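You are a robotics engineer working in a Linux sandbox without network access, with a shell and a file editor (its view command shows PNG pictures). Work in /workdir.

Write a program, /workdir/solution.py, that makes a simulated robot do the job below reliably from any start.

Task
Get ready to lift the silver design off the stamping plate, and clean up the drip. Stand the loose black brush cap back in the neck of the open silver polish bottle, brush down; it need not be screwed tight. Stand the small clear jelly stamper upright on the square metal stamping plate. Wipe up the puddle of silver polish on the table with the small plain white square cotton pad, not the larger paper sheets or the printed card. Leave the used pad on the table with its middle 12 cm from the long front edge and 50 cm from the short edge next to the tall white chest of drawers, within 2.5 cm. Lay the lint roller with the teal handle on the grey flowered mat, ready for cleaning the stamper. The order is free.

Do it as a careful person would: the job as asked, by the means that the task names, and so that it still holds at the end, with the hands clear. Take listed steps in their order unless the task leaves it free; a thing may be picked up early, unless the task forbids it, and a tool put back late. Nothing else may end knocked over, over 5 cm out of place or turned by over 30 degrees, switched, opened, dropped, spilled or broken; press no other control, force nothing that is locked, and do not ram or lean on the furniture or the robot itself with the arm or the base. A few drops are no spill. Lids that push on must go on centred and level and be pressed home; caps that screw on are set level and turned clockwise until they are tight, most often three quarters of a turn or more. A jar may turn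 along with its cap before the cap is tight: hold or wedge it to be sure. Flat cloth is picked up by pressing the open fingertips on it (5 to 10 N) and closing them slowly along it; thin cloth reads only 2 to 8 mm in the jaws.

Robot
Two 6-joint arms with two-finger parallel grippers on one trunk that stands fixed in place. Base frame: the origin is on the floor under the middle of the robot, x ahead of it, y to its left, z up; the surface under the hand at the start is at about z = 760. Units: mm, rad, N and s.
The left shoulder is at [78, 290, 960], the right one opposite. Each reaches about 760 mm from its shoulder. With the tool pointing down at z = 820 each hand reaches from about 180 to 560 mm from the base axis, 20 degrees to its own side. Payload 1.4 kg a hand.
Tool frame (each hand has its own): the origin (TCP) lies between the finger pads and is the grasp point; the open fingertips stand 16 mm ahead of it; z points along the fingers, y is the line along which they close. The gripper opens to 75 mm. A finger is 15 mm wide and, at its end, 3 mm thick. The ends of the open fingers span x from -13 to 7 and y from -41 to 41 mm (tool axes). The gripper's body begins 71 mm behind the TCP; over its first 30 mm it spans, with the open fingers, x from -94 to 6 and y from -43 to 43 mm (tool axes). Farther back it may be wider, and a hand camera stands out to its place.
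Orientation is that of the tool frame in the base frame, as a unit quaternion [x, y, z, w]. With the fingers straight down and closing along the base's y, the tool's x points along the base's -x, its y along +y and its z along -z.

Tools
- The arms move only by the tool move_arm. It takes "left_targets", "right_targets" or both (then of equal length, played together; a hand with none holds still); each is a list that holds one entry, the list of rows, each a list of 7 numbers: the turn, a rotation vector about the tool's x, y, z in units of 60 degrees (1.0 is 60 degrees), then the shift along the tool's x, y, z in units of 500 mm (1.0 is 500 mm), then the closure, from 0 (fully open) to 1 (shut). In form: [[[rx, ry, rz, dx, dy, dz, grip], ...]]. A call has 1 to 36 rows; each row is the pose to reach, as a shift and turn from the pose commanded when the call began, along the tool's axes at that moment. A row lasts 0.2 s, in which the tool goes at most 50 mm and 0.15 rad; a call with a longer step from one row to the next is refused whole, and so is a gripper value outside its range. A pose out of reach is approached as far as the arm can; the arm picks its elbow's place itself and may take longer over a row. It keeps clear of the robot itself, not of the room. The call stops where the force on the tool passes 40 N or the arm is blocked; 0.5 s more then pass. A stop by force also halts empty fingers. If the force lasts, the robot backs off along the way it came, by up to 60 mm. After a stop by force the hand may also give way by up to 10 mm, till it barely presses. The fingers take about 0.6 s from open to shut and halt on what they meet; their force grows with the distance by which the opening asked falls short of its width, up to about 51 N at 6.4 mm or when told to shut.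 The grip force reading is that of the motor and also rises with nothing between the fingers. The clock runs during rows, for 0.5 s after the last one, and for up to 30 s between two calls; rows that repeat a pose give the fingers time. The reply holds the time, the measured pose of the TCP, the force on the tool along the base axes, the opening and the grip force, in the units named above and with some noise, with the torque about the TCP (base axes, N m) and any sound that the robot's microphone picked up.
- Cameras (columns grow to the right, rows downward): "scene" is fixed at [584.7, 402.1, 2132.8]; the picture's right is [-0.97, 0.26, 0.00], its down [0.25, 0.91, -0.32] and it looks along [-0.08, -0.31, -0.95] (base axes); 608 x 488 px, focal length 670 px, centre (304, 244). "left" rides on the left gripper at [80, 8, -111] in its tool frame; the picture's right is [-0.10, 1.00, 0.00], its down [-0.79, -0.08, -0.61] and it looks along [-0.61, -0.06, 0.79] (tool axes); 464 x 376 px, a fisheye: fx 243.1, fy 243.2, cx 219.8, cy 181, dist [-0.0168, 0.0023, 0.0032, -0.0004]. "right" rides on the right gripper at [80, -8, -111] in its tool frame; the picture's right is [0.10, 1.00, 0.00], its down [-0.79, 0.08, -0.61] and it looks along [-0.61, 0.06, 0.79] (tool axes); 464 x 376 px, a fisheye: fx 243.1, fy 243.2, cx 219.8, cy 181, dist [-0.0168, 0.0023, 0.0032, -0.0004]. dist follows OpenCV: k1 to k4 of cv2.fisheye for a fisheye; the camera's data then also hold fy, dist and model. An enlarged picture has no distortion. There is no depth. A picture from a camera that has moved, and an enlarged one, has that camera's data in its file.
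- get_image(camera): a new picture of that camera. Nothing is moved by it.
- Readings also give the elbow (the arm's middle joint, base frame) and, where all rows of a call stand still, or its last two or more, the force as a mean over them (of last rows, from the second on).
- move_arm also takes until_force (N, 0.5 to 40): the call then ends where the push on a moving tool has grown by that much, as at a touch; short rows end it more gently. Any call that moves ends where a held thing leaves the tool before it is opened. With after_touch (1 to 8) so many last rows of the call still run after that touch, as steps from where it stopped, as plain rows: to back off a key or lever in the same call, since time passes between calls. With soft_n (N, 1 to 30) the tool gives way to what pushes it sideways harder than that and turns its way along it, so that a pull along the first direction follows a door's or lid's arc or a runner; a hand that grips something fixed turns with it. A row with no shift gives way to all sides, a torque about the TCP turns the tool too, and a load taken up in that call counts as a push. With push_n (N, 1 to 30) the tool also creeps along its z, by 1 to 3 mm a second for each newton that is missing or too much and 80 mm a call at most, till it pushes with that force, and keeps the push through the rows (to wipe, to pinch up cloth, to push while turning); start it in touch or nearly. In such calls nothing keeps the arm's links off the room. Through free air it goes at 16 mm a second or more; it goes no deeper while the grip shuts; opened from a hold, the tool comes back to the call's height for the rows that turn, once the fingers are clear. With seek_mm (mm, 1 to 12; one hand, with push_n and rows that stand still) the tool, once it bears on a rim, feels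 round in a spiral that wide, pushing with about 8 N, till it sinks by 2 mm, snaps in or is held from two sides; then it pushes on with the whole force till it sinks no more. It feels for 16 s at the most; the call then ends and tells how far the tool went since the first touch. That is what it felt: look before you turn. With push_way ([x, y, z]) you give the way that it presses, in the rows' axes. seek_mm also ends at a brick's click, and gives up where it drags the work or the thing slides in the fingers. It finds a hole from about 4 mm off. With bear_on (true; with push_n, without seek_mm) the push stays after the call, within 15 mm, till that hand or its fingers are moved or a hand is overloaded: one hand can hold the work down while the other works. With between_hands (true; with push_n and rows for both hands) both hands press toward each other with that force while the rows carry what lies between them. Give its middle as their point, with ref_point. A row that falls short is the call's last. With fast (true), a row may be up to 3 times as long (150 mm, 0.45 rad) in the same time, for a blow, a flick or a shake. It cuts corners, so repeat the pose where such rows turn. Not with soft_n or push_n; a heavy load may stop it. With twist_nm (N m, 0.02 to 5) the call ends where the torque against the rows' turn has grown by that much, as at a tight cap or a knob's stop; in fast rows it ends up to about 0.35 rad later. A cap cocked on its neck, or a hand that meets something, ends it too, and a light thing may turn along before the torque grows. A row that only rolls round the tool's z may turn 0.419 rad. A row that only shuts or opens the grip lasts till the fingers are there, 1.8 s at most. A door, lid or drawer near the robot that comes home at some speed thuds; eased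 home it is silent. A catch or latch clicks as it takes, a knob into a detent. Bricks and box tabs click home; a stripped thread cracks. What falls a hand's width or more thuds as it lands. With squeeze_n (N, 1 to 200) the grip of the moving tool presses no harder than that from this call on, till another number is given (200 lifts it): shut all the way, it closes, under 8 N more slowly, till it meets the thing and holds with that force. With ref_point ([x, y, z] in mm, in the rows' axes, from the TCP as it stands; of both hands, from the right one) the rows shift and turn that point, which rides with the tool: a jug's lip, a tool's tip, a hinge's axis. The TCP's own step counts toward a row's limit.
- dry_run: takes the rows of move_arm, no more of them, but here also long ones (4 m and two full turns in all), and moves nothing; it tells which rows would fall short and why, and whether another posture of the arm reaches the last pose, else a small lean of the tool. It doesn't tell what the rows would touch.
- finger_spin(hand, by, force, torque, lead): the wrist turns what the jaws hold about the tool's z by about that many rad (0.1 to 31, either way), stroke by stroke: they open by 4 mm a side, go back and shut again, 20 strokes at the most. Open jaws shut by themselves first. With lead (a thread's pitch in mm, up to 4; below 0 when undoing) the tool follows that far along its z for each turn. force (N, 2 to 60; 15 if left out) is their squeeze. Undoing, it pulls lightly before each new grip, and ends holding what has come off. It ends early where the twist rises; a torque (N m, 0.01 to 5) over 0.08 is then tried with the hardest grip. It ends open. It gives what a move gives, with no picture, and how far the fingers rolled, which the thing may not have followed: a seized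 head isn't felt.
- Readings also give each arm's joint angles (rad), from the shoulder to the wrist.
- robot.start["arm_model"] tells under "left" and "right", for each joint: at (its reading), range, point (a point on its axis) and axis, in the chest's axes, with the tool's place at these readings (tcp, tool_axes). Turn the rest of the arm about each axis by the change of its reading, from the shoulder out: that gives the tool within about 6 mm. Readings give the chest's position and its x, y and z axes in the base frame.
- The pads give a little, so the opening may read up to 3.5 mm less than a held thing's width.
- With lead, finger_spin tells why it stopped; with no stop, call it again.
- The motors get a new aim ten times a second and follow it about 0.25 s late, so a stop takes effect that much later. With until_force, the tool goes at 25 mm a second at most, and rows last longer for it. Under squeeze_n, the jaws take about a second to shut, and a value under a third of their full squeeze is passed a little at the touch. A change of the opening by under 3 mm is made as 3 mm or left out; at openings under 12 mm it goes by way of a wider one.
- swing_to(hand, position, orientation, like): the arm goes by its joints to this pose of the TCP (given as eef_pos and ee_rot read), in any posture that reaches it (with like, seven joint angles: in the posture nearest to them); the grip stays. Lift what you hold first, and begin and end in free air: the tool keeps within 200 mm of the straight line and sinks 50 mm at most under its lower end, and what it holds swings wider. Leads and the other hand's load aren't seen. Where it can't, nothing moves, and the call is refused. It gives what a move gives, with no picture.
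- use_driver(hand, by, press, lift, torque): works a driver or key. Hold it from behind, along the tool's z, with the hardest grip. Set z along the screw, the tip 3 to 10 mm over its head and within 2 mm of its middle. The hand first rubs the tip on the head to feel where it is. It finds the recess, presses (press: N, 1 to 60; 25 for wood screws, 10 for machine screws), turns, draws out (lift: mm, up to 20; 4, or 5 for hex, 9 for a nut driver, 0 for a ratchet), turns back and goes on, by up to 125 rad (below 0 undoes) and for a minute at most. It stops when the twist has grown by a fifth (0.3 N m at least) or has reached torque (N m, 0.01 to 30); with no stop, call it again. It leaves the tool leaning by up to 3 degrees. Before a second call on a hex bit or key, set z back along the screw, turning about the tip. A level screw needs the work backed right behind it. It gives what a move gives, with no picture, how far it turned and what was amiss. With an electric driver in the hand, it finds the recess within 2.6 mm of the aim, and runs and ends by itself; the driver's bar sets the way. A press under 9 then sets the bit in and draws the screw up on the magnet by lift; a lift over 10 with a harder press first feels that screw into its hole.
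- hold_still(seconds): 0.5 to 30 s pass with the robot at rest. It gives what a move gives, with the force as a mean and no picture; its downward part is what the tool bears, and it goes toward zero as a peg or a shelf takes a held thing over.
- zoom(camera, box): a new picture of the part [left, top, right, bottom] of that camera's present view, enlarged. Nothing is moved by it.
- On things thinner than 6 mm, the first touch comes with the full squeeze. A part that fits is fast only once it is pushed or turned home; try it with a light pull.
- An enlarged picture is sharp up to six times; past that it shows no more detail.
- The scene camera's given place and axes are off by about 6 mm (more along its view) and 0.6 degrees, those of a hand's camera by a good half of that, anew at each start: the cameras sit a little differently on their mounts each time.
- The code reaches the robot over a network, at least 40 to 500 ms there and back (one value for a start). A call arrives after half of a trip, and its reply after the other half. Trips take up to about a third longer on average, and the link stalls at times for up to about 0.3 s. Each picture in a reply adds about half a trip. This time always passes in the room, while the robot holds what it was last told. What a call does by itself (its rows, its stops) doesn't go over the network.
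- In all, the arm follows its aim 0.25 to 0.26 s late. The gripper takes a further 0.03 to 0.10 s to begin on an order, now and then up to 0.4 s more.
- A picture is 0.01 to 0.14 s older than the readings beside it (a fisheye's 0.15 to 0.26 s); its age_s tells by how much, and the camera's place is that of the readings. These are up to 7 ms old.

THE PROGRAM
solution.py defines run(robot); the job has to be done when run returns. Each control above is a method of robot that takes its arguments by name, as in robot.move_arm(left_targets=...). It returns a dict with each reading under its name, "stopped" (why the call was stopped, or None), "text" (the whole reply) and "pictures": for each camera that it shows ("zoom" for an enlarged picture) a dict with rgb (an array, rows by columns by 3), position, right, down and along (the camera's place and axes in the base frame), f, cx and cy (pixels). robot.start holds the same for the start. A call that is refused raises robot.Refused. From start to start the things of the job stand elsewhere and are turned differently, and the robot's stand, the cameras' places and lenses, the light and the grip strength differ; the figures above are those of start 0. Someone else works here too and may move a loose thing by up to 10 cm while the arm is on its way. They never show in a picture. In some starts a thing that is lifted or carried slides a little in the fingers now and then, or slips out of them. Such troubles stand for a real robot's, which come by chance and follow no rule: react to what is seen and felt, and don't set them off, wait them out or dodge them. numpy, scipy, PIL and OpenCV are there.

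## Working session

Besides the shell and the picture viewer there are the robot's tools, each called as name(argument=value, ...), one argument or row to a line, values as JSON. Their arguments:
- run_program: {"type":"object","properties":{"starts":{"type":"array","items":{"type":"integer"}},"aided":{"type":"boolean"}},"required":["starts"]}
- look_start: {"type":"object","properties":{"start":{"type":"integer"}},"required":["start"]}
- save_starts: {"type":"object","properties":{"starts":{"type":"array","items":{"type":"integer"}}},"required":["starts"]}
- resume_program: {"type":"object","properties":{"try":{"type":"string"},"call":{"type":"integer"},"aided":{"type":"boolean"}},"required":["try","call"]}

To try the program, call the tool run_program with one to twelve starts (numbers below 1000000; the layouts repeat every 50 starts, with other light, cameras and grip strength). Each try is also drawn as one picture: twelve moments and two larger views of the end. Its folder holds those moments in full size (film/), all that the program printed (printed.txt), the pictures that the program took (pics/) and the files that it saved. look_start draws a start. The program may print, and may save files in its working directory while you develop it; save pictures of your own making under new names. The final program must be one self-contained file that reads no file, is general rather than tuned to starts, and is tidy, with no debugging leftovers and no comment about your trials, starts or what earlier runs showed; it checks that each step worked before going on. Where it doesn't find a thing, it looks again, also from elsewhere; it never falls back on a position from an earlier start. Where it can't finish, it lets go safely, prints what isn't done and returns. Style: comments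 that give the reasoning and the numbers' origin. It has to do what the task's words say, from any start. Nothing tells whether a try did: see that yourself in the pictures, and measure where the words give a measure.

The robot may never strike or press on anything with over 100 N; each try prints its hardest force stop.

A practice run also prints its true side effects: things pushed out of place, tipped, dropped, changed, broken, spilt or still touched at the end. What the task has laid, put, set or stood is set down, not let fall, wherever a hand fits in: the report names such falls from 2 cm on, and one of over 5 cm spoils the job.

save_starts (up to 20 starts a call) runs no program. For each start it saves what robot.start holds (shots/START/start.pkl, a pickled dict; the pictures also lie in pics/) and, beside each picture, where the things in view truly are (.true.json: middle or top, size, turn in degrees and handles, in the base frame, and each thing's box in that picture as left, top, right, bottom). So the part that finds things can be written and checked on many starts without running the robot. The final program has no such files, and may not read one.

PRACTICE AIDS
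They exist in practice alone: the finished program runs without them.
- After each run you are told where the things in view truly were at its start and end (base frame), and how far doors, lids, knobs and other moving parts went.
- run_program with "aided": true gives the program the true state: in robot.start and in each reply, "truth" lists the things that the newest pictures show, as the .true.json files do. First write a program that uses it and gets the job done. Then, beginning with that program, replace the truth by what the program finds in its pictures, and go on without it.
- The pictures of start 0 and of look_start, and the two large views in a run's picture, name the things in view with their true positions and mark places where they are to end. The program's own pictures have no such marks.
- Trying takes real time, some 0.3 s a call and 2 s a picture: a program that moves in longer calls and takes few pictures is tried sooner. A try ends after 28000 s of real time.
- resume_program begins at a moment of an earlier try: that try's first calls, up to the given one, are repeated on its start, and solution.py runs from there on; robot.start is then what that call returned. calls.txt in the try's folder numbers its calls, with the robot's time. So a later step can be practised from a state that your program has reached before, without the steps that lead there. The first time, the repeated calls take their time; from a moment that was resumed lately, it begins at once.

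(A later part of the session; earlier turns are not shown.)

```bash
cd /workdir; cat src/h_job.py; cat exp5.py
```

```text
# ---------------------------------------------------------------- wiping

class PadSlide:
    """Slides the pad over the table under the fingertips, through stops (x, y, mm a row)."""

    OPENING, PUSH = 24.0, 4  # N; it flattens the pad, and the pad still slides before the fingers do

    def __init__(self, arms, survey, stops):
        self.x, self.stops, self.pressing = survey[PAD], stops, False
        places = lifted(np.array([self.x[:2]] + [stop[:2] for stop in stops]), PAD.z + FINGER[3, 2])
        azimuth = np.radians(np.arange(-120, 121, 5.0))
        R, options = leaning(azimuth, 0.0), []
        for arm in arms:
            cost = (azimuth + 0.96 * arm.sign) ** 2 + 0.0  # this way the camera also sees the mat
            for p in polyline(places, 3):
                p = np.tile(p, (len(R), 1))
                cost += stretch(arm, p, R) + crowding(arm, p, R, self.OPENING, survey.obstacles())
            options.append((cost.min(), R[cost.argmin()], arm))
        self.cost, self.R, self.arm = min(options, key=lambda option: option[0])
        if not np.isfinite(self.cost):
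            raise Trouble("neither arm can slide the pad along its way")

    def over(self, height):
        return lifted(self.x, PAD.z + FINGER[3, 2] + height), self.R

    def run(self):
        self.arm.swing([self.arm.aside(300, 400, 0.5), self.arm.solve(*self.over(130))[0]], opening=self.OPENING)
        self.press()
        for *stop, step in self.stops:
            self.slide(stop, step)

    def press(self):
        arm = self.arm
        arm.swing([arm.solve(*self.over(70))[0]])
        arm.locate()
        for height, reach in ((25, 12), (8, 6)):
            self.x = sight(arm, PAD, self.x, reach)
            arm.settle(*self.over(height), 2.5, 2)
        arm.shift(*self.over(4))
        self.pressing = True
        arm.play([arm.aim] * 8, push_n=self.PUSH)

    def slide(self, stop, step):
        """Goes by short legs, and after each sees where the pad has got to."""
        arm = self.arm
        for _ in range(25):
            way = lifted(stop - self.x[:2], 0.0)
            if np.linalg.norm(way) < 4:
                return
            before = arm.pose()[0]
            arm.glide(way * min(1, 40 / np.linalg.norm(way)), self.R, step, push_n=self.PUSH)
            arm.locate()
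            here = arm.pose()[0]
            self.x = sight(arm, PAD, self.x + at_height(here - before, 0), 12)
            if np.linalg.norm(here[:2] - self.x[:2]) > 12:  # the fingers have slid toward its edge
                self.release()
                self.press()
        raise Trouble("the pad does not follow the fingers")

    def release(self):
        """Takes the sideways pull off, lest the hand flick the pad, and lifts by more than it has crept."""
        if self.pressing:
            arm, self.pressing = self.arm, False
            p, R = arm.aim
            p = at_height(arm.reading()[0], p[2])
            arm.play([(p + height * UP, R) for height in (0, 0, 0, 15, 30, 45, 60)])
            arm.swing([arm.inverse(*arm.aim)[0]])


# ---------------------------------------------------------------- the job

class Job:
    """Looks, does the first step that is still open, and looks again, till all are done."""

    TRIES = 4
    FROM_FRONT, FROM_SIDE = 120.0, 500.0  # the pad's place

    def __init__(self, robot):
        self.robot = robot
        self.arms = [Arm(robot, side) for side in ("right", "left")]
        for arm in self.arms:
            for y in (470, 400, 330):  # over the plain table the fingers' outlines are clear
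                arm.swing([arm.aside(300, y, 0.6)])
                if arm.find_fingers():
                    break
            arm.park()
        self.mat = Mat(SceneCamera(robot))
        for arm in self.arms:
            self.calibrate(arm)
        self.survey = self.bottle = self.pad_goal = self.puddle = None

    def calibrate(self, arm):
        """Sees the mat in postures as different as those that the steps will need."""
        arm.mat = self.mat
        for x, y, z, lean, roll in ((-130, 90, 900, 0.25, 0), (-60, 60, 880, 0.55, 1.5), (-60, 60, 880, 0.55, -1.5),
                                    (-30, 40, 880, 0.75, 0)):
            p = at_height(self.mat.centre + [x, -arm.sign * y, 0], z)
            q, spare = arm.solve(p, leaning(np.arctan2(*(p - arm.shoulder)[1::-1]), lean) @ turn(2, roll))
            if spare > 3:
                arm.swing([q])
                arm.locate()
        arm.park()

    # -- finding

    def look(self):
        self.survey = Survey(self.mat, self.bottle)
        if self.survey[BOTTLE] is not None:
            self.bottle = self.survey[BOTTLE]

    def other_plans(self):
        """The table round the mat from the scene camera, and then from each hand."""
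        yield self.survey.around()
        for arm in self.arms[::-1]:
            plans = []
            for x, y, lean in ((-290, 380, 0), (-290, 130, 0), (-130, 100, 0.35), (-130, 300, 0.35)):
                p = at_height(self.mat.centre + [x, -arm.sign * y, 0], 960)
                out = unit((p - arm.shoulder) * [1, 1, 0])
                R = leaning(np.arctan2(out[1], out[0]), lean)
                if np.isfinite(stretch(arm, p, R)):
                    arm.swing([arm.solve(p, R)[0]], opening=OPEN)
                    centre = at_height(p + 250 * lean * out, MAT_Z)
                    plans.append(Plan([arm.locate() or arm.picture()], centre, (190, 190), 0.6))
            arm.park()
            yield from plans

    def need(self, *shapes):
        plans = self.other_plans()
        while missing := [shape for shape in shapes if self.survey[shape] is None]:
            plan = next(plans, None)
            if plan is None:
                raise Trouble(f"{missing[0].name} is nowhere to be seen")
            for shape in missing:
                self.survey.seek(shape, plan)

    def find_pad_goal(self):
        """Measures from the table's edges. The chest of drawers is on the robot's right.

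        That corner is beyond the scene camera's picture, so the right hand looks at it; also at
        the front edge, where the robot's stand hides that from the scene camera.
        """
        arm, scene, back = self.arms[0], [self.mat.scene.picture()], heading(np.pi)
        x = self.mat.centre[0] - 220
        front = (table_edge(scene, np.array([x, -250, TABLE_Z]), back, 200)
                 or table_edge(scene, np.array([x, -520, TABLE_Z]), back, 80))
        try:
            for p, lean in (([260, -520, 1040], 0.35), ([300, -490, 1000], 0.55), ([220, -560, 1060], 0.2)):
                arm.swing([arm.solve(np.array(p, float), leaning(-np.pi / 2, lean))[0]], opening=OPEN)
                self.robot.hold_still(seconds=0.5)
                hand = [arm.picture()]
                front = front or table_edge(hand, np.array([x, -560, TABLE_Z]), back, 60)
                if front is None:
                    continue
                point, out = front
                right = np.cross(UP, out)
                start = point - 35 * out + (-500 - point[1]) / right[1] * right
                side = table_edge(hand, start, right, 21)
                if side is not None:
                    return (point - self.FROM_FRONT * out + ((side[0] - point) @ right - self.FROM_SIDE) * right)[:2]
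        finally:
            arm.park()
        raise Trouble("the table's corner is not to be seen")

    # -- the steps, and how each is seen to be done

    def perform(self, action):
        arm = action.arm
        try:
            action.run()
        finally:
            action.release()
            p, R = arm.pose()
            for height in (12, 50):
                arm.shift(raised(arm, p, height), R)
            arm.swing([arm.solve(raised(arm, p, 130), R)[0]])
            arm.park()

    def cap_is_in(self):
        return self.survey[CAPPED] is not None

    def put_cap_in(self):
        self.need(CAP, BOTTLE)
        self.bottle = self.survey[BOTTLE]
        self.perform(CapErrand(self.arms, self.survey))

    def stamper_stands(self):
        stamper, plate = self.survey[STAMPER], self.survey[PLATE]
        return stamper is not None and plate is not None and np.linalg.norm(stamper - plate[:2]) < 12

    def stand_stamper(self):
        self.need(STAMPER, PLATE)
        if not self.stamper_stands():
            self.perform(StamperErrand(self.arms, self.survey))

    def roller_lies(self):
        x = self.survey[ROLLER]
        return x is not None and self.survey.on_mat(lifted(x, MAT_Z) + np.outer([-60, 95], heading(x[2])), 0).all()

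    def lay_roller(self):
        self.need(ROLLER)
        if not self.roller_lies():
            self.perform(RollerErrand(self.arms, self.survey))

    def is_wiped(self):
        """Either no polish is left, or the last pass took up no more, since the pad is soaked."""
        left = sum(map(len, self.survey.puddles()))
        return left == 0 or (self.puddle is not None and left > 0.85 * self.puddle and left < 600)

    def wipe(self):
        """Slowly right through the puddle, so that it soaks in, and on to the pad's place."""
        self.need(PAD)
        if self.pad_goal is None:
            self.pad_goal = self.find_pad_goal()
        puddles, pad = self.survey.puddles(), self.survey[PAD][:2]
        middle = puddles[0][:, :2].mean(0)
        along = unit(middle - pad)
        extent = (puddles[0][:, :2] - middle) @ along
        stops = [(*(middle + (extent.min() - 40) * along), 5), (*(middle + (extent.max() + 18) * along), 0.25)]
        self.perform(PadSlide(self.arms, self.survey, stops + [(*self.pad_goal, 5)]))
        self.puddle = sum(map(len, puddles))

    def pad_lies(self):
        pad = self.survey[PAD]
        return pad is not None and self.pad_goal is not None and np.linalg.norm(pad[:2] - self.pad_goal) < 8

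    def leave_pad(self):
        self.need(PAD)
        if self.pad_goal is None:
            self.pad_goal = self.find_pad_goal()
        if not self.pad_lies():
            self.perform(PadSlide(self.arms, self.survey, [(*self.pad_goal, 5)]))

    def work(self):
        """Returns the steps that are not done. The cap is first, since it lies against the plate."""
        steps = {"stand the brush cap in the bottle": (self.cap_is_in, self.put_cap_in),
                 "stand the stamper on the plate": (self.stamper_stands, self.stand_stamper),
                 "lay the lint roller on the mat": (self.roller_lies, self.lay_roller),
                 "wipe up the puddle": (self.is_wiped, self.wipe),
                 "leave the pad at its place": (self.pad_lies, self.leave_pad)}
        tries = dict.fromkeys(steps, 0)
        while True:
            self.look()
            undone = [name for name, (done, _) in steps.items() if not done()]
            name = min(undone, key=lambda name: tries[name] // 2, default=None)  # after two tries, others go first
            if name is None or tries[name] >= self.TRIES:
                return undone
            tries[name] += 1
            try:
                steps[name][1]()
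            except (Trouble, self.robot.Refused) as trouble:
                print(f"Could not {name} this time: {trouble}")


def run(robot):
    try:
        undone = Job(robot).work()
    except (Trouble, robot.Refused) as trouble:
        print(f"The job is not done: {trouble}")
        return
    print("Not done: " + "; ".join(undone) if undone else "All steps are done.")
import os,devrun,dev;from devrun import M,log,ST
globals().update({k:v for k,v in M.__dict__.items() if not k.startswith('__') and k not in('run','print')})
def begin(robot):
    robot=ST['r']=dev.Rec(robot);j=Job.__new__(Job);j.robot=robot;j.arms=[Arm(robot,s) for s in ('right','left')];a=j.arms[0]
    a.swing([a.aside(300,470,.6)]);a.find_fingers()
    for b in j.arms: b.park()
    j.mat=Mat(SceneCamera(robot));j.calibrate(a);j.survey=j.bottle=j.pad_goal=j.puddle=None;j.look();return j,a
def run(robot):
    s=int(os.getcwd().split('start')[-1]);j,a=begin(robot);c=j.mat.centre;S=j.survey
    P=S.puddles()[0].mean(0)[:2];goal=P+[0,-130]
    def measure(t):
        p,R=a.pose();a.shift(p+30*UP,R);a.swing([a.solve(p+130*UP,R)[0]]);a.park()
        mid=at_height(P+[0,-30],760);pl=Plan(j.mat.scene.cover(corners(mid,(80,150)),.4),mid,(80,150),.5);dev.keep('m'+t,pl.view)
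        x=PAD.find(pl,3)[0][0];S.places[PAD]=x;return x
    def new(op=24,push=4):
        e=PadSlide([a],S,[(*goal,5)]);e.OPENING,e.PUSH=op,push;a.swing([a.aside(300,400,.5),a.solve(*e.over(130))[0]],opening=op);e.press();return e
    def go(e,to,step): a.glide(at_height(to-a.pose()[0][:2],0),e.R,step,push_n=e.PUSH)
    def snap(t): dev.keep('w'+t,a.enlarged(np.array([a.pose()[0]-15*UP]),90));log(t,a.width(),a.pose()[0]-at_height(P,760),a.reply['right_contact_force'])
    def pinch():
        e=new(40,7)
        for op in (34,28,22,16,10,5,0): a.play([a.aim]*2,op,push_n=7)
        snap('pinched');e.release();a.locate();snap('lifted');return e
    def lay(e,at):
        e.x=np.r_[at,0];a.swing([a.solve(*e.over(35))[0]]);a.locate();a.settle(*e.over(12),2,2);a.shift(*e.over(7));a.play([a.aim]*8,push_n=2);e.pressing=True;snap('laid')
    def wait(t,f):
        for _ in range(int(t/7)): a.play([a.aim]*33,push_n=f)
    def bead():
        j.look();L=j.survey.puddles();return L[0].mean(0)[:2] if L else P
    measure('0');v=VARIANT[s];print(v)
    if v=='dab':
        e=pinch();lay(e,P);a.play([a.aim]*3,16,push_n=2);a.play([a.aim]*3,28,push_n=2);a.play([a.aim]*3,38,push_n=2);e.release();measure('1');j.robot.hold_still(seconds=30);measure('2')
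        e=new();wait(14,4);go(e,goal,3);e.release();measure('3')
    if v=='held':
        e=pinch();lay(e,P);e.PUSH=4;wait(7,4)
        for d in ((0,30),(0,-40),(20,-30),(20,40),(-20,40),(-20,-40),(0,0)): go(e,P+d,5)
        snap('wiped');e.release();lay(e,goal);a.play([a.aim]*3,30,push_n=2);e.release();measure('1')
    if v=='fast':
        e=new();go(e,P-[0,65],5);go(e,P+[0,6],20);e.release();measure('1');j.robot.hold_still(seconds=30);measure('2');e=new();go(e,goal,3);e.release();measure('3')
    if v=='light':
        e=new(24,1);go(e,P-[0,62],5);go(e,P+[0,30],.25);snap('end');go(e,goal,5);e.release();measure('1')
    if v=='hard':
        e=new(24,12);go(e,P-[0,62],5);go(e,P+[0,30],1);snap('end');go(e,goal,5);e.release();measure('1')
    if v=='slide+dab':
        e=new();go(e,P-[0,62],5);go(e,P+[0,10],.5);go(e,goal,5);e.release();measure('1');b=bead()
        e=pinch();lay(e,b);wait(14,2);a.play([a.aim]*3,28,push_n=2);a.play([a.aim]*3,38,push_n=2);e.release();measure('2');e=new();go(e,goal,3);e.release();measure('3')
VARIANT={1:'dab',4:'held',6:'fast',9:'light',13:'hard',19:'slide+dab'}
```

```bash
cd /workdir; cat devrun.py dev.py data.py show.py ov.py tools.py; ls runs | tail -30
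```

```text
"""development wrapper: the sources plus logging"""
import sys,time,traceback; sys.path.insert(0,'/workdir')
import dev,numpy as np
M=dev.load();np.set_printoptions(precision=1,suppress=True,linewidth=200)
LOG=open('log.txt','w');ST={}
def log(*a): print(f"[{ST['r'].n if 'r' in ST else 0}]",*a,file=LOG,flush=True)
def wrap(owner,name,after=None,before=None):
    f=getattr(owner,name)
    def g(*a,**k):
        if before: before(*a,**k)
        r=f(*a,**k)
        if after: after(r,*a,**k)
        return r
    setattr(owner,name,g)
def fit_after(r,shape,view,x,reach,edges=None):
    if edges is None and view.C[2]<1500:
        log('   fit',shape.name,'moved',r[0][:2]-x[:2],np.degrees(r[0][2:]-x[2:]),f'score {r[1]:.2f} reach {reach} camz {view.C[2]:.0f}');dev.keep('fit',view,name=shape.name,x0=x,x=r[0],score=r[1],n=ST['r'].n,reach=reach)
wrap(M.Shape,'fit',fit_after)
def seek_before(S,shape,plan): pass
def survey_after(r,S,mat,bottle):
    c=mat.centre;log('SURVEY',' | '.join(f"{k.name[4:]} {np.r_[v[:2]-c[:2],np.degrees(v[2:])]}" for k,v in S.places.items()),'stands',len(S.stands),'puddles',[len(p) for p in S.puddles()],'scores',ST.pop('sc',''))
    for v in mat.views: dev.keep('mat',v,centre=c,yaw=mat.yaw,n=ST['r'].n)
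    dev.keep('wideplan',S.wide.view,n=ST['r'].n)
wrap(M.Survey,'__init__',survey_after)
def find_after(r,shape,plan,count=8):
    if r: ST['sc']=ST.get('sc','')+f" {shape.name.split()[-1] if shape is not M.CAPPED else 'capped'} "+'/'.join(f'{s:.2f}' for x,s in [r[0]]+[q for q in r if np.linalg.norm(q[0][:2]-r[0][0][:2])>20][:1])
wrap(M.Shape,'find',find_after);wrap(M.Roller,'find',find_after)
def errand_after(r,e,arms,survey):
    R=M.compose(e.goal,e.grip)[1];log('ERRAND',e.SHAPE.name,e.arm.side,f'cost {e.cost:.1f} lean at place {np.degrees(np.arccos(-R[2,2])):.0f}','grip',e.grip[0],'goal',e.goal[0]-survey.mat.centre,f'{np.degrees(np.arctan2(e.goal[1][1,0],e.goal[1][0,0])):.0f}')
wrap(M.Errand,'__init__',errand_after)
wrap(M.PadSlide,'__init__',lambda r,e,*a:log('PADSLIDE',e.arm.side,f'cost {e.cost:.1f}',np.array(e.stops)))
wrap(M.Arm,'settle',lambda r,a,p,R,within,tries=4:log(f'  settle {r:.1f}/{within} z {p[2]:.0f}',a.pose()[0]-p,'F',a.reply[a.side+'_contact_force']))
wrap(M.Arm,'locate',lambda r,a:r is None and log('   no locate at',a.pose()[0]))
wrap(M.Arm,'find_fingers',lambda r,a:r or log('no fingers'))
wrap(M.Arm,'jaws',lambda r,a,o,**k:log('  jaws',o,r))
wrap(M.Errand,'travel',lambda r,e,b:log('  travelled, height',round(e.arm.pose()[0][2]-M.compose(e.base,e.grip)[0][2]),'w',e.arm.width()))
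def grip_after(view,e,*o):
    p,R=e.taken;q,Q=e.grip;a=M.rotvec(R.T@Q)[1];log('   grip slip',Q.T@(p-q),f'{np.degrees(a):.1f} q {ST.get("q",0):.2f} w {e.arm.width()}')
    dev.keep('grip',view,name=e.SHAPE.name,taken=e.taken,grip=e.grip,mount=e.arm.mount,n=ST['r'].n,x=e.x,bottle=getattr(e,'bottle',None))
wrap(M.Errand,'look_at_grip',grip_after)
wrap(M,'search',lambda r,*a:ST.update(q=r[1]))
wrap(M.CapErrand,'look',lambda r,e,reach:log('  cap tip',e.where(61)-M.at_height(e.bottle,M.NECK_Z),'mouth',e.where(32)-M.at_height(e.bottle,M.NECK_Z),'F',e.arm.reply[e.arm.side+'_contact_force']))
wrap(M.CapErrand,'feed',lambda r,e,s,d:log(' feed',s,r))
wrap(M.PadSlide,'press',lambda r,e:log('  pressed',e.arm.pose()[0]-e.over(0)[0]))
wrap(M.Arm,'glide',lambda r,a,way,R,step,**k:log('  glide',way,step,a.pose()[0]-a.mat.centre,'F',a.reply[a.side+'_contact_force']))
def edge_after(r,views,start,out,half):
    log('  edge',start,out,r);views[0].C[2]<1500 and dev.keep('edge',views[0])
wrap(M,'table_edge',edge_after)
def goal_after(r,j):
    d=j.mat.local(M.at_height(r,761))-[-298,-250];log('PAD GOAL error',d);ST['goal']=d
wrap(M.Job,'find_pad_goal',goal_after)
M.print=lambda *a:(log(*a),print(*a))
def run(robot):
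    robot=ST['r']=dev.Rec(robot);t=time.time()
    try: M.run(robot)
    except Exception: log(traceback.format_exc());print(traceback.format_exc()[-900:])
    print('calls',robot.n,'time',robot.last.get('time'),f'real {time.time()-t:.0f}s','goal err',ST.get('goal'))
"""development helpers: build, record and replay"""
import glob,pickle,os,json,numpy as np
from PIL import Image
def source(): return ''.join(open(f).read() for f in sorted(glob.glob('/workdir/src/*.py')))
def load():
    import types,sys
    open('/tmp/built_%d.py'%os.getpid(),'w').write(source())
    m=types.ModuleType('main');exec(compile(source(),'/tmp/built_%d.py'%os.getpid(),'exec'),m.__dict__);return m
def strip(r):
    r=dict(r);r['pictures']={k:{a:b for a,b in v.items() if a!='rgb'} for k,v in r.get('pictures',{}).items()};return r
class Rec:
    def __init__(s,robot):
        if 'scene' not in robot.start.get('pictures',{}) or 'left' not in robot.start['pictures']:
            st=dict(robot.hold_still(seconds=.5));st['pictures']={c:robot.get_image(camera=c)['pictures'][c] for c in ('scene','left','right')};robot.start=st
        s.r=robot;s.start=robot.start;s.Refused=robot.Refused;s.f=open('calls.pkl','wb');pickle.dump(('start',{},strip(robot.start)),s.f);s.n=0;s.last=robot.start
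    def __getattr__(s,name):
        def call(**kw):
            r=getattr(s.r,name)(**kw);s.n+=1;s.last=r;pickle.dump((name,kw,strip(r)),s.f);s.f.flush();return r
        return call
def calls(run):
    out=[];f=open(f'/workdir/runs/{run}/calls.pkl','rb')
    while True:
        try: out.append(pickle.load(f))
        except EOFError: return out
_idx={}
def index(run,C):
    if run not in _idx:
        fs=sorted((f for f in os.listdir(f'/workdir/runs/{run}/pics') if f.endswith('.png') and f[0].isdigit()),key=lambda f:int(f.split('_')[0]))
        nums=sorted({int(f.split('_')[0]) for f in fs})
        ns=[n for n,c in enumerate(C) if c[2]['pictures']]
        _idx[run]=dict(zip(ns,nums))
    return _idx[run]
def reply(run,n,C=None):
    C=C or calls(run);r=dict(C[n][2]);i=index(run,C)
    r['pictures']={k:dict(v,rgb=np.array(Image.open(f'/workdir/runs/{run}/pics/{i[n]:03d}_{k}.png').convert('RGB'))) for k,v in r['pictures'].items()};return r
def rgb(run,n,C=None): return list(reply(run,n,C)['pictures'].values())[0]['rgb']
class End(BaseException): pass
class Replay:
    class Refused(Exception): pass
    def __init__(s,run): s.run=run;s.C=calls(run);s.n=0;s.start=s.last=reply(run,0,s.C)
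    def __getattr__(s,name):
        def call(**kw):
            s.n+=1
            if s.n>=len(s.C) or s.C[s.n][0]!=name: raise End(s.n,name)
            s.last=reply(s.run,s.n,s.C);return s.last
        return call
def things(r):
    T={}
    for o in r['truth']:
        if o['name']=='polish brush cap' and 'polish brush cap' in T and o['tilt']<30: continue
        T[o['name']]=o
    return T
def keep(tag,view,**extra):
    with open('views.pkl','ab') as f: pickle.dump((tag,dict(view.__dict__),extra),f)
def views(run,M):
    out=[];f=open(f'/workdir/runs/{run}/views.pkl','rb')
    while True:
        try: t,d,e=pickle.load(f)
        except EOFError: return out
        v=M.View.__new__(M.View);v.__dict__.update(d);v.tag=t;v.extra=e;out.append(v)
from tools import *
import dev,sys,glob,time;M=dev.load();globals().update({k:v for k,v in M.__dict__.items() if not k.startswith('__')})
from tools import tile
np.set_printoptions(precision=2,suppress=True,linewidth=170)
RUNS=[f'026_start{s}' for s in (0,2,3,5,7,10,11,14,17,23,25,28)]+['019_start8','016_start1','016_start4','019_start27']
def load(run):
    V=dev.views(run,M);e=[v for v in V if v.tag=='mat'][0].extra;c=e['centre'];s=int(run.split('start')[1]);T={}
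    for cam in ['scene','left','right']:
        for o in json.load(open(f'/workdir/shots/{s}/pics/000_{cam}.true.json'))['things']:
            if o['name']=='polish brush cap' and o['tilt']<30: continue
            T[o['name']]=o
    m=np.array(T['flowered work mat']['centre'])
    W=lambda p: c+turn(2,e['yaw'])@(np.array(p,float)-m)
    return V,c,e['yaw'],T,m,W
def tag(V,*t): return [v for v in V if v.tag in t]
def label(im,s): im=np.ascontiguousarray(im);cv2.putText(im,str(s),(3,14),0,.45,(255,255,0));return im
from tools import *
import dev,sys,re;M=dev.load()
ims=[];size=int(sys.argv[2]);cols=int(sys.argv[3])
for run in sys.argv[4:]:
    for v in dev.views(run,M):
        if re.fullmatch(sys.argv[1],v.tag):
            im=cv2.resize(bright(v.rgb,.8),(size,size*v.rgb.shape[0]//v.rgb.shape[1]),interpolation=cv2.INTER_AREA);cv2.putText(im,run.split('start')[1]+' '+v.tag,(3,14),0,.45,(255,255,0));ims.append(im)
print(len(ims));save('v/a.png',tile(ims,cols))
"""ov.py size cols run:n,n,... -> overlays of fit/grip views"""
from data import *
SH={s.name:s for s in (BOTTLE,CAPPED,STAMPER,PLATE,PAD,CAP,ROLLER)}
def grip_lines(v,grip=None):
    e=v.extra;p,R=e['taken'];q,Q=grip or e['grip'];L=SH[e['name']].lines(0*e['x'],p+R@e['mount'][0]);return [(l-q)@Q for l in L]
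def overlay(v,size):
    e=v.extra;k=size/v.rgb.shape[1];im=cv2.resize(bright(v.rgb,.7),None,fx=k,fy=k,interpolation=cv2.INTER_AREA)
    if v.tag=='fit': draw(v,SH[e['name']].lines(e['x'],v.C),im,scale=k);t=f"{e['score']:.2f}"
    elif v.tag=='grip':
        draw(v.placed(*e['mount']),grip_lines(v),im,scale=k);t=''
        if e['bottle'] is not None: draw(v,BOTTLE.lines(e['bottle'],v.C),im,(0,255,0),scale=k)
    else: t=''
    return label(im,f"{e.get('n','')} {v.tag} {t}")
if __name__=='__main__':
    ims=[]
    for a in sys.argv[3:]:
        run,ns=a.split(':');V=dev.views(run,M);ns=ns.split(',')
        for n in ns:
            ims+=[overlay(v,int(sys.argv[1])) for v in V if v.tag in('fit','grip') and str(v.extra['n'])==n][-1:] if n.isdigit() else [overlay(v,int(sys.argv[1])) for v in tag(V,n)]
    save('v/a.png',tile(ims,int(sys.argv[2])))
import json,pickle,numpy as np,cv2
from PIL import Image
def truth(s):
    return json.load(open(f'shots/{s}/pics/000_scene.true.json'))['things']
def start(s):
    return pickle.load(open(f'shots/{s}/start.pkl','rb'))
def grid(ims,cols):
    h=max(i.shape[0] for i in ims);w=max(i.shape[1] for i in ims)
    rows=(len(ims)+cols-1)//cols
    out=np.zeros((rows*h,cols*w,3),np.uint8)
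    for k,i in enumerate(ims):
        if i.ndim==2: i=np.dstack([i]*3)
        out[(k//cols)*h:(k//cols)*h+i.shape[0],(k%cols)*w:(k%cols)*w+i.shape[1]]=i
    return out
def save(p,a): Image.fromarray(np.ascontiguousarray(a)).save(p)

def plot(series,w=600,h=200,title=''):
    """series: list of y arrays or (x,y)"""
    im=np.full((h,w,3),255,np.uint8);S=[(np.arange(len(s)),np.array(s,float)) if not isinstance(s,tuple) else s for s in series]
    xs=np.concatenate([s[0] for s in S]);ys=np.concatenate([s[1] for s in S]);x0,x1,y0,y1=np.nanmin(xs),np.nanmax(xs),np.nanmin(ys),np.nanmax(ys)
    for (x,y),c in zip(S,[(0,0,0),(255,0,0),(0,160,0),(0,0,255),(255,128,0),(160,0,160)]):
        k=np.isfinite(y);P=np.stack([5+(x[k]-x0)/(x1-x0+1e-9)*(w-10),h-5-(y[k]-y0)/(y1-y0+1e-9)*(h-20)],1)
        cv2.polylines(im,[np.int32(P*16)],False,c,1,cv2.LINE_AA,4)
    cv2.putText(im,f'{title} y {y0:.3g}..{y1:.3g}',(3,11),0,.4,(0,0,0),1);cv2.rectangle(im,(0,0),(w-1,h-1),(180,180,180));return im

def draw(view,lines,im=None,col=(255,0,0),scale=2):
    im=cv2.resize(view.rgb,None,fx=scale,fy=scale,interpolation=cv2.INTER_CUBIC) if im is None else im
    for l in lines:
        for u in (view.pixels(l).reshape(-1,2)+.5)*scale-.5:
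            if np.abs(u).max()<5000: cv2.circle(im,tuple(int(x) for x in np.round(u*16)),16,col,-1,cv2.LINE_AA,4)
    return im
def mk(M,d):
    v=M.View.__new__(M.View);v.__dict__.update(d);return v
def bright(im,g=.6): return np.uint8(255*(im/255.)**g)
tile=grid
import os
if os.path.exists('/workdir/v/a.png') and os.getcwd()=='/workdir': os.remove('/workdir/v/a.png')
020_start27
020_start8
021_start27
021_start8
022_start27
022_start8
023_start27
023_start8
024_start8
025_start8
026_start0
026_start10
026_start11
026_start14
026_start17
026_start2
026_start23
026_start25
026_start28
026_start3
026_start5
026_start7
027_start1
027_start8
028_start1
028_start13
028_start19
028_start4
028_start6
028_start9
```

```bash
cd /workdir; python - <<'E'
import re
s=open('exp5.py').read()
s=s.replace("""        p,R=a.pose();a.shift(p+30*UP,R);a.swing([a.solve(p+130*UP,R)[0]]);a.park()
""","""        if t!='0':
            p,R=a.pose();a.swing([a.solve(at_height(p,910),R)[0]]);a.park()
""")
s=s.replace("def run(robot):\n","def run(robot):\n    try: run_(robot)\n    except Exception as e:\n        import traceback;log(traceback.format_exc());print(repr(e)[:150])\ndef run_(robot):\n")
open('exp5.py','w').write(s)
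s=open('src/c_arm.py').read()
s=s.replace("""        wiggle = np.array([1, 1, -1, 1.5, 1.5, 1.5]) * 0.014
""","""        stations, wiggle = self.feasible(stations), np.array([1, 1, -1, 1.5, 1.5, 1.5]) * 0.014
""")
s=s.replace("""        stations = now + q - q[0] + np.vstack([lead[:1], lead])
        stations = np.clip(stations, LOW + 0.005, HIGH - 0.005)
        stations[:, 2] = np.maximum(stations[:, 2], FOREARM_BEND + 0.08)
        self.play(self.rows(stations, step), opening, **options)
""","""        self.play(self.rows(self.feasible(now + q - q[0] + np.vstack([lead[:1], lead])), step), opening, **options)
""")
s=s.replace("""    def rows(self, stations, step):""","""    @staticmethod
    def feasible(stations):
        return np.clip(stations, np.maximum(LOW + 0.005, [-9, -9, FOREARM_BEND + 0.08, -9, -9, -9]), HIGH - 0.005)

    def rows(self, stations, step):""")
open('src/c_arm.py','w').write(s)
E
cat solution.py; cat runs/028_start1/printed.txt | tail -20; ls runs/028_start1
```

```text
import sys; sys.path.insert(0,'/workdir')
from exp5 import run
  File "/workdir/exp5.py", line 29, in run
    measure('0');v=VARIANT[s];print(v)
    ~~~~~~~^^^^^
  File "/workdir/exp5.py", line 12, in measure
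    p,R=a.pose();a.shift(p+30*UP,R);a.swing([a.solve(p+130*UP,R)[0]]);a.park()
                                    ~~~~~~~^^^^^^^^^^^^^^^^^^^^^^^^^^
  File "/tmp/built_5353.py", line 652, in swing
    self.play(self.rows(stations, step) + [self.forward(q) for q in ending], opening)
    ~~~~~~~~~^^^^^^^^^^^^^^^^^^^^^^^^^^^^^^^^^^^^^^^^^^^^^^^^^^^^^^^^^^^^^^^^^^^^^^^^
  File "/tmp/built_5353.py", line 626, in play
    self.reply = self.robot.move_arm(**{self.side + "_targets": [np.array(rows).tolist()]}, **options)
                 ~~~~~~~~~~~~~~~~~~~^^^^^^^^^^^^^^^^^^^^^^^^^^^^^^^^^^^^^^^^^^^^^^^^^^^^^^^^^^^^^^^^^^
  File "/workdir/dev.py", line 18, in call
    r=getattr(s.r,name)(**kw);s.n+=1;s.last=r;pickle.dump((name,kw,strip(r)),s.f);s.f.flush();return r
           ~~~~~~~~~~~~^^
Refused: row 4 steps farther than a row can; nothing moved
calls.pkl
calls.txt
film
film.png
log.txt
pics
printed.txt
solution.py
views.pkl
```

run_program(
  starts=[1,4,6,9,13,19],
)

```text
start 1: the program ran to its end; ended at 182 s after 112 calls; force stops 0; side effects: cotton pad was laid on the spill, not wiped over it; picture: runs/029_start1/film.png
truly, at the start (base frame, mm): polish brush cap middle [591.0, 35.0, 770.0], turned 32.0 degrees; silver stamping polish middle [506.0, 38.0, 785.0], turned 76.0 degrees; jelly stamper middle [612.0, 233.0, 784.0], turned 47.0 degrees; penguin stamping plate middle [589.0, 62.0, 762.0], turned 126.0 degrees; cotton pad middle [350.0, -100.0, 761.0], its own corners [[319.0, -77.0, 761.0], [327.0, -131.0, 761.0], [381.0, -123.0, 761.0], [373.0, -69.0, 761.0]], 100% lying open; table front strip top [305.0, 50.0, 760.0], turned -90.0 degrees; lint roller middle [381.0, 378.0, 783.0], turned -129.0 degrees; flowered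 work mat middle [598.0, 50.0, 761.0], turned -90.0 degrees; practice nail on the grey stand middle [483.0, 165.0, 778.0], turned -78.0 degrees; sticky roll middle [349.0, 338.0, 783.0], turned to -0.0 degrees (shut 0.0, open 360.0); practice nail on the white stand middle [490.0, 220.0, 778.0], turned -95.0 degrees; polish brush cap middle [505.0, -205.0, 798.0], turned -115.0 degrees; blue stamping polish middle [505.0, -205.0, 783.0], turned -115.0 degrees; practice nail on the pink stand middle [500.0, 305.0, 777.0], turned -86.0 degrees; practice nail on the black stand middle [550.0, 225.0, 778.0], turned -104.0 degrees; polish brush cap middle [515.0, -265.0, 798.0], turned -101.0 degrees
truly, at the end (base frame, mm): polish brush cap middle [591.0, 35.0, 770.0], turned 32.0 degrees; silver stamping polish middle [506.0, 38.0, 785.0], turned 76.0 degrees; jelly stamper middle [612.0, 233.0, 784.0], turned 47.0 degrees; penguin stamping plate middle [589.0, 62.0, 762.0], turned 126.0 degrees; cotton pad middle [352.0, 54.0, 762.0], its own corners [[322.0, 75.0, 761.0], [335.0, 31.0, 761.0], [383.0, 32.0, 766.0], [366.0, 82.0, 761.0]], 93% lying open; table front strip top [305.0, 50.0, 760.0], turned -90.0 degrees; lint roller middle [381.0, 378.0, 783.0], turned -129.0 degrees; flowered work mat middle [598.0, 50.0, 761.0], turned -90.0 degrees; practice nail on the grey stand middle [483.0, 165.0, 778.0], turned -78.0 degrees; practice nail on the white stand middle [490.0, 220.0, 778.0], turned -95.0 degrees; practice nail on the black stand middle [550.0, 225.0, 778.0], turned -104.0 degrees; scraper card middle [599.0, -39.0, 762.0], turned -93.0 degrees; sticky roll middle [349.0, 338.0, 783.0], turned to -0.0 degrees (shut 0.0, open 360.0); practice nail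 on the pink stand middle [500.0, 305.0, 777.0], turned -86.0 degrees; polish brush cap middle [505.0, -205.0, 798.0], turned -115.0 degrees; blue stamping polish middle [505.0, -205.0, 783.0], turned -115.0 degrees
truly, parts that move: sticky roll turns from 0 (shut) to 360 (open) degrees: -0 at the start, -0 to -0 on the way, -0 at the end; jelly stamper head slides from 0 (shut) to 4 (open) mm: -0 at the start, -0 to -0 on the way, -0 at the end
dab
Trouble('the cotton pad is not where it was')

start 4: the program ran to its end; ended at 220 s after 108 calls; force stops 0; side effects: none; picture: runs/029_start4/film.png
truly, at the start (base frame, mm): polish brush cap middle [591.0, -15.0, 770.0], turned 32.0 degrees; silver stamping polish middle [530.0, -147.0, 785.0], turned -17.0 degrees; jelly stamper middle [720.0, 177.0, 784.0], turned 75.0 degrees; penguin stamping plate middle [589.0, 12.0, 762.0], turned 126.0 degrees; cotton pad middle [350.0, -150.0, 761.0], its own corners [[319.0, -127.0, 761.0], [327.0, -181.0, 761.0], [381.0, -173.0, 761.0], [373.0, -119.0, 761.0]], 100% lying open; table front strip top [305.0, 0.0, 760.0], turned -90.0 degrees; lint roller middle [358.0, 186.0, 783.0], turned 73.0 degrees; flowered work mat middle [598.0, 0.0, 761.0], turned -90.0 degrees; sticky roll middle [373.0, 236.0, 783.0], turned to -0.0 degrees (shut 0.0, open 360.0); practice nail on the grey stand middle [483.0, 115.0, 778.0], turned -78.0 degrees; practice nail on the white stand middle [490.0, 170.0, 778.0], turned -95.0 degrees; polish brush cap middle [505.0, -255.0, 798.0], turned -115.0 degrees; blue stamping polish middle [505.0, -255.0, 783.0], turned -115.0 degrees; practice nail on the pink stand middle [500.0, 255.0, 777.0],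 turned -86.0 degrees; polish brush cap middle [515.0, -315.0, 798.0], turned -101.0 degrees; practice nail on the black stand middle [550.0, 175.0, 778.0], turned -104.0 degrees
truly, at the end (base frame, mm): polish brush cap middle [591.0, -15.0, 770.0], turned 32.0 degrees; silver stamping polish middle [530.0, -147.0, 785.0], turned -17.0 degrees; jelly stamper middle [720.0, 177.0, 784.0], turned 75.0 degrees; penguin stamping plate middle [589.0, 12.0, 762.0], turned 126.0 degrees; cotton pad middle [352.0, -130.0, 764.0], its own corners [[324.0, -105.0, 761.0], [335.0, -157.0, 761.0], [370.0, -156.0, 773.0], [379.0, -108.0, 761.0]], 89% lying open; table front strip top [305.0, 0.0, 760.0], turned -90.0 degrees; lint roller middle [358.0, 186.0, 783.0], turned 73.0 degrees; flowered work mat middle [598.0, 0.0, 761.0], turned -90.0 degrees; sticky roll middle [373.0, 236.0, 783.0], turned to -0.0 degrees (shut 0.0, open 360.0)
truly, parts that move: sticky roll turns from 0 (shut) to 360 (open) degrees: -0 at the start, -0 to -0 on the way, -0 at the end
held

start 6: the program ran to its end; ended at 186 s after 89 calls; force stops 0; side effects: none; picture: runs/029_start6/film.png
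truly, at the start (base frame, mm): polish brush cap middle [591.0, 35.0, 770.0], turned 32.0 degrees; silver stamping polish middle [516.0, 60.0, 785.0], turned 91.0 degrees; jelly stamper middle [595.0, 154.0, 784.0], turned -146.0 degrees; penguin stamping plate middle [589.0, 62.0, 762.0], turned 126.0 degrees; cotton pad middle [350.0, -100.0, 761.0], its own corners [[319.0, -77.0, 761.0], [327.0, -131.0, 761.0], [381.0, -123.0, 761.0], [373.0, -69.0, 761.0]], 100% lying open; table front strip top [305.0, 50.0, 760.0], turned -90.0 degrees; lint roller middle [353.0, 393.0, 783.0], turned -154.0 degrees; flowered work mat middle [598.0, 50.0, 761.0], turned -90.0 degrees; sticky roll middle [306.0, 370.0, 783.0], turned to -0.0 degrees (shut 0.0, open 360.0); practice nail on the white stand middle [490.0, 220.0, 778.0], turned -95.0 degrees; practice nail on the grey stand middle [483.0, 165.0, 778.0], turned -78.0 degrees; practice nail on the pink stand middle [500.0, 305.0, 777.0], turned -86.0 degrees; practice nail on the yellow stand middle [505.0, 365.0, 777.0], turned -68.0 degrees; practice nail on the black stand middle [550.0, 225.0, 778.0], turned -104.0 degrees; practice nail on the green stand middle [560.0, 305.0, 777.0], turned -77.0 degrees; jelly stamper head middle [595.0, 154.0, 813.0], slid to -0.0 (shut 0.0, open 4.0)
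truly, at the end (base frame, mm): polish brush cap middle [591.0, 35.0, 770.0], turned 32.0 degrees; silver stamping polish middle [516.0, 60.0, 785.0], turned 91.0 degrees; jelly stamper middle [595.0, 154.0, 784.0], turned -146.0 degrees; penguin stamping plate middle [589.0, 62.0, 762.0], turned 126.0 degrees; cotton pad middle [355.0, 56.0, 761.0], its own corners [[323.0, 79.0, 761.0], [331.0, 25.0, 761.0], [386.0, 33.0, 761.0], [378.0, 87.0, 761.0]], 100% lying open; table front strip top [305.0, 50.0, 760.0], turned -90.0 degrees; lint roller middle [353.0, 393.0, 783.0], turned -154.0 degrees; flowered work mat middle [598.0, 50.0, 761.0], turned -90.0 degrees; practice nail on the grey stand middle [483.0, 165.0, 778.0], turned -78.0 degrees; practice nail on the white stand middle [490.0, 220.0, 778.0], turned -95.0 degrees; practice nail on the black stand middle [550.0, 225.0, 778.0], turned -104.0 degrees; jelly stamper head middle [595.0, 154.0, 813.0], slid to -0.0 (shut 0.0, open 4.0); scraper card middle [599.0, -39.0, 762.0], turned -93.0 degrees; practice nail on the pink stand middle [500.0, 305.0, 777.0], turned -86.0 degrees; polish brush cap middle [505.0, -205.0, 798.0], turned -115.0 degrees; blue stamping polish middle [505.0, -205.0, 783.0], turned -115.0 degrees
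truly, parts that move: sticky roll turns from 0 (shut) to 360 (open) degrees: -0 at the start, -0 to -0 on the way, -0 at the end; jelly stamper head slides from 0 (shut) to 4 (open) mm: -0 at the start, -0 to -0 on the way, -0 at the end
fast
Trouble('the cotton pad is not where it was')

start 9: the program ran to its end; ended at 195 s after 70 calls; force stops 0; side effects: none; picture: runs/029_start9/film.png
truly, at the start (base frame, mm): polish brush cap middle [591.0, 35.0, 770.0], turned 32.0 degrees; silver stamping polish middle [497.0, 64.0, 785.0], turned -37.0 degrees; jelly stamper middle [633.0, 139.0, 784.0], turned -161.0 degrees; penguin stamping plate middle [589.0, 62.0, 762.0], turned 126.0 degrees; cotton pad middle [350.0, -100.0, 761.0], its own corners [[319.0, -77.0, 761.0], [327.0, -131.0, 761.0], [381.0, -123.0, 761.0], [373.0, -69.0, 761.0]], 100% lying open; table front strip top [305.0, 50.0, 760.0], turned -90.0 degrees; lint roller middle [339.0, 461.0, 783.0], turned 3.0 degrees; flowered work mat middle [598.0, 50.0, 761.0], turned -90.0 degrees; practice nail on the grey stand middle [483.0, 165.0, 778.0], turned -78.0 degrees; practice nail on the white stand middle [490.0, 220.0, 778.0], turned -95.0 degrees; practice nail on the pink stand middle [500.0, 305.0, 777.0], turned -86.0 degrees; polish brush cap middle [505.0, -205.0, 798.0], turned -115.0 degrees; practice nail on the black stand middle [550.0, 225.0, 778.0], turned -104.0 degrees; blue stamping polish middle [505.0, -205.0, 783.0], turned -115.0 degrees; practice nail on the yellow stand middle [505.0, 365.0, 777.0], turned -68.0 degrees; sticky roll middle [390.0, 463.0, 783.0], turned to -0.0 degrees (shut 0.0, open 360.0)
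truly, at the end (base frame, mm): polish brush cap middle [591.0, 35.0, 770.0], turned 32.0 degrees; silver stamping polish middle [497.0, 64.0, 785.0], turned -37.0 degrees; jelly stamper middle [633.0, 139.0, 784.0], turned -161.0 degrees; penguin stamping plate middle [589.0, 62.0, 762.0], turned 126.0 degrees; cotton pad middle [365.0, -41.0, 761.0], its own corners [[333.0, -19.0, 761.0], [343.0, -73.0, 761.0], [397.0, -63.0, 761.0], [387.0, -9.0, 761.0]], 100% lying open; table front strip top [305.0, 50.0, 760.0], turned -90.0 degrees; lint roller middle [339.0, 461.0, 783.0], turned 3.0 degrees; flowered work mat middle [598.0, 50.0, 761.0], turned -90.0 degrees; sticky roll middle [390.0, 463.0, 783.0], turned to -0.0 degrees (shut 0.0, open 360.0)
truly, parts that move: sticky roll turns from 0 (shut) to 360 (open) degrees: -0 at the start, -0 to -0 on the way, -0 at the end; jelly stamper head slides from 0 (shut) to 4 (open) mm: -0 at the start, -0 to -0 on the way, -0 at the end
light

start 13: the program ran to its end; ended at 118 s after 59 calls; force stops 0; side effects: cotton pad is still touched; picture: runs/029_start13/film.png
truly, at the start (base frame, mm): polish brush cap middle [591.0, 35.0, 770.0], turned 32.0 degrees; silver stamping polish middle [498.0, -122.0, 785.0], turned -55.0 degrees; jelly stamper middle [663.0, 157.0, 784.0], turned -100.0 degrees; penguin stamping plate middle [589.0, 62.0, 762.0], turned 126.0 degrees; cotton pad middle [350.0, -100.0, 761.0], its own corners [[319.0, -77.0, 761.0], [327.0, -131.0, 761.0], [381.0, -123.0, 761.0], [373.0, -69.0, 761.0]], 100% lying open; table front strip top [305.0, 50.0, 760.0], turned -90.0 degrees; lint roller middle [345.0, 330.0, 783.0], turned -165.0 degrees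; flowered work mat middle [598.0, 50.0, 761.0], turned -90.0 degrees; sticky roll middle [295.0, 316.0, 783.0], turned to -0.0 degrees (shut 0.0, open 360.0); polish brush cap middle [505.0, -205.0, 798.0], turned -115.0 degrees; blue stamping polish middle [505.0, -205.0, 783.0], turned -115.0 degrees; polish brush cap middle [515.0, -265.0, 798.0], turned -101.0 degrees; practice nail on the grey stand middle [483.0, 165.0, 778.0], turned -78.0 degrees; practice nail on the white stand middle [490.0, 220.0, 778.0], turned -95.0 degrees; white stamping polish middle [515.0, -265.0, 783.0], turned -101.0 degrees; polish brush cap middle [575.0, -210.0, 798.0], turned -87.0 degrees
truly, at the end (base frame, mm): polish brush cap middle [591.0, 35.0, 770.0], turned 32.0 degrees; silver stamping polish middle [498.0, -122.0, 785.0], turned -55.0 degrees; jelly stamper middle [663.0, 157.0, 784.0], turned -100.0 degrees; penguin stamping plate middle [589.0, 62.0, 762.0], turned 126.0 degrees; cotton pad middle [373.0, 2.0, 761.0], its own corners [[336.0, 1.0, 761.0], [375.0, -36.0, 761.0], [412.0, 5.0, 761.0], [371.0, 40.0, 761.0]], 100% lying open; table front strip top [305.0, 50.0, 760.0], turned -90.0 degrees; lint roller middle [345.0, 330.0, 783.0], turned -165.0 degrees; flowered work mat middle [598.0, 50.0, 761.0], turned -90.0 degrees; practice nail on the grey stand middle [483.0, 165.0, 778.0], turned -78.0 degrees; scraper card middle [599.0, -39.0, 762.0], turned -93.0 degrees; blue stamping polish middle [505.0, -205.0, 783.0], turned -115.0 degrees; polish brush cap middle [505.0, -205.0, 798.0], turned -115.0 degrees; practice nail on the white stand middle [490.0, 220.0, 778.0], turned -95.0 degrees; paper towel middle [652.0, -54.0, 762.0], its own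 corners [[590.0, -10.0, 762.0], [631.0, -128.0, 762.0], [715.0, -98.0, 762.0], [674.0, 19.0, 762.0]], 100% lying open; black stamping polish middle [575.0, -210.0, 783.0], turned -87.0 degrees; polish brush cap middle [575.0, -210.0, 798.0], turned -87.0 degrees
truly, parts that move: sticky roll turns from 0 (shut) to 360 (open) degrees: -0 at the start, -0 to -0 on the way, -0 at the end; jelly stamper head slides from 0 (shut) to 4 (open) mm: -0 at the start, -0 to -0 on the way, -0 at the end
hard
Refused('row 1 steps farther than a row can; nothing moved')

start 19: the program ran to its end; ended at 252 s after 150 calls; force stops 0; side effects: none; picture: runs/029_start19/film.png
truly, at the start (base frame, mm): polish brush cap middle [591.0, -15.0, 770.0], turned 32.0 degrees; silver stamping polish middle [531.0, -102.0, 785.0], turned 47.0 degrees; jelly stamper middle [539.0, 105.0, 784.0], turned -112.0 degrees; penguin stamping plate middle [589.0, 12.0, 762.0], turned 126.0 degrees; cotton pad middle [350.0, -150.0, 761.0], its own corners [[319.0, -127.0, 761.0], [327.0, -181.0, 761.0], [381.0, -173.0, 761.0], [373.0, -119.0, 761.0]], 100% lying open; table front strip top [305.0, 0.0, 760.0], turned -90.0 degrees; lint roller middle [331.0, 259.0, 783.0], turned 119.0 degrees; flowered work mat middle [598.0, 0.0, 761.0], turned -90.0 degrees; sticky roll middle [306.0, 304.0, 783.0], turned to -0.0 degrees (shut 0.0, open 360.0); polish brush cap middle [505.0, -255.0, 798.0], turned -115.0 degrees; practice nail on the grey stand middle [483.0, 115.0, 778.0], turned -78.0 degrees; practice nail on the white stand middle [490.0, 170.0, 778.0], turned -95.0 degrees; jelly stamper head middle [539.0, 105.0, 813.0], slid to -0.0 (shut 0.0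, open 4.0); blue stamping polish middle [505.0, -255.0, 783.0], turned -115.0 degrees; practice nail on the pink stand middle [500.0, 255.0, 777.0], turned -86.0 degrees; polish brush cap middle [515.0, -315.0, 798.0], turned -101.0 degrees
truly, at the end (base frame, mm): polish brush cap middle [591.0, -15.0, 770.0], turned 32.0 degrees; silver stamping polish middle [531.0, -102.0, 785.0], turned 47.0 degrees; jelly stamper middle [539.0, 105.0, 784.0], turned -112.0 degrees; penguin stamping plate middle [589.0, 12.0, 762.0], turned 126.0 degrees; cotton pad middle [346.0, 40.0, 763.0], its own corners [[315.0, 60.0, 761.0], [342.0, 27.0, 761.0], [375.0, 17.0, 761.0], [359.0, 68.0, 761.0]], 85% lying open; table front strip top [305.0, 0.0, 760.0], turned -90.0 degrees; lint roller middle [331.0, 259.0, 783.0], turned 119.0 degrees; flowered work mat middle [598.0, 0.0, 761.0], turned -90.0 degrees; practice nail on the grey stand middle [483.0, 115.0, 778.0], turned -78.0 degrees; practice nail on the white stand middle [490.0, 170.0, 778.0], turned -95.0 degrees; jelly stamper head middle [539.0, 105.0, 813.0], slid to -0.0 (shut 0.0, open 4.0); practice nail on the black stand middle [550.0, 175.0, 778.0], turned -104.0 degrees; practice nail on the pink stand middle [500.0, 255.0, 777.0], turned -86.0 degrees; sticky roll middle [306.0, 304.0, 783.0], turned to -0.0 degrees (shut 0.0, open 360.0); scraper card middle [599.0, -89.0, 762.0], turned -93.0 degrees; practice nail on the green stand middle [560.0, 255.0, 777.0], turned -77.0 degrees
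truly, parts that move: sticky roll turns from 0 (shut) to 360 (open) degrees: -0 at the start, -0 to -0 on the way, -0 at the end; jelly stamper head slides from 0 (shut) to 4 (open) mm: -0 at the start, -0 to -0 on the way, -0 at the end
slide+dab
Trouble('the cotton pad is not where it was')
```

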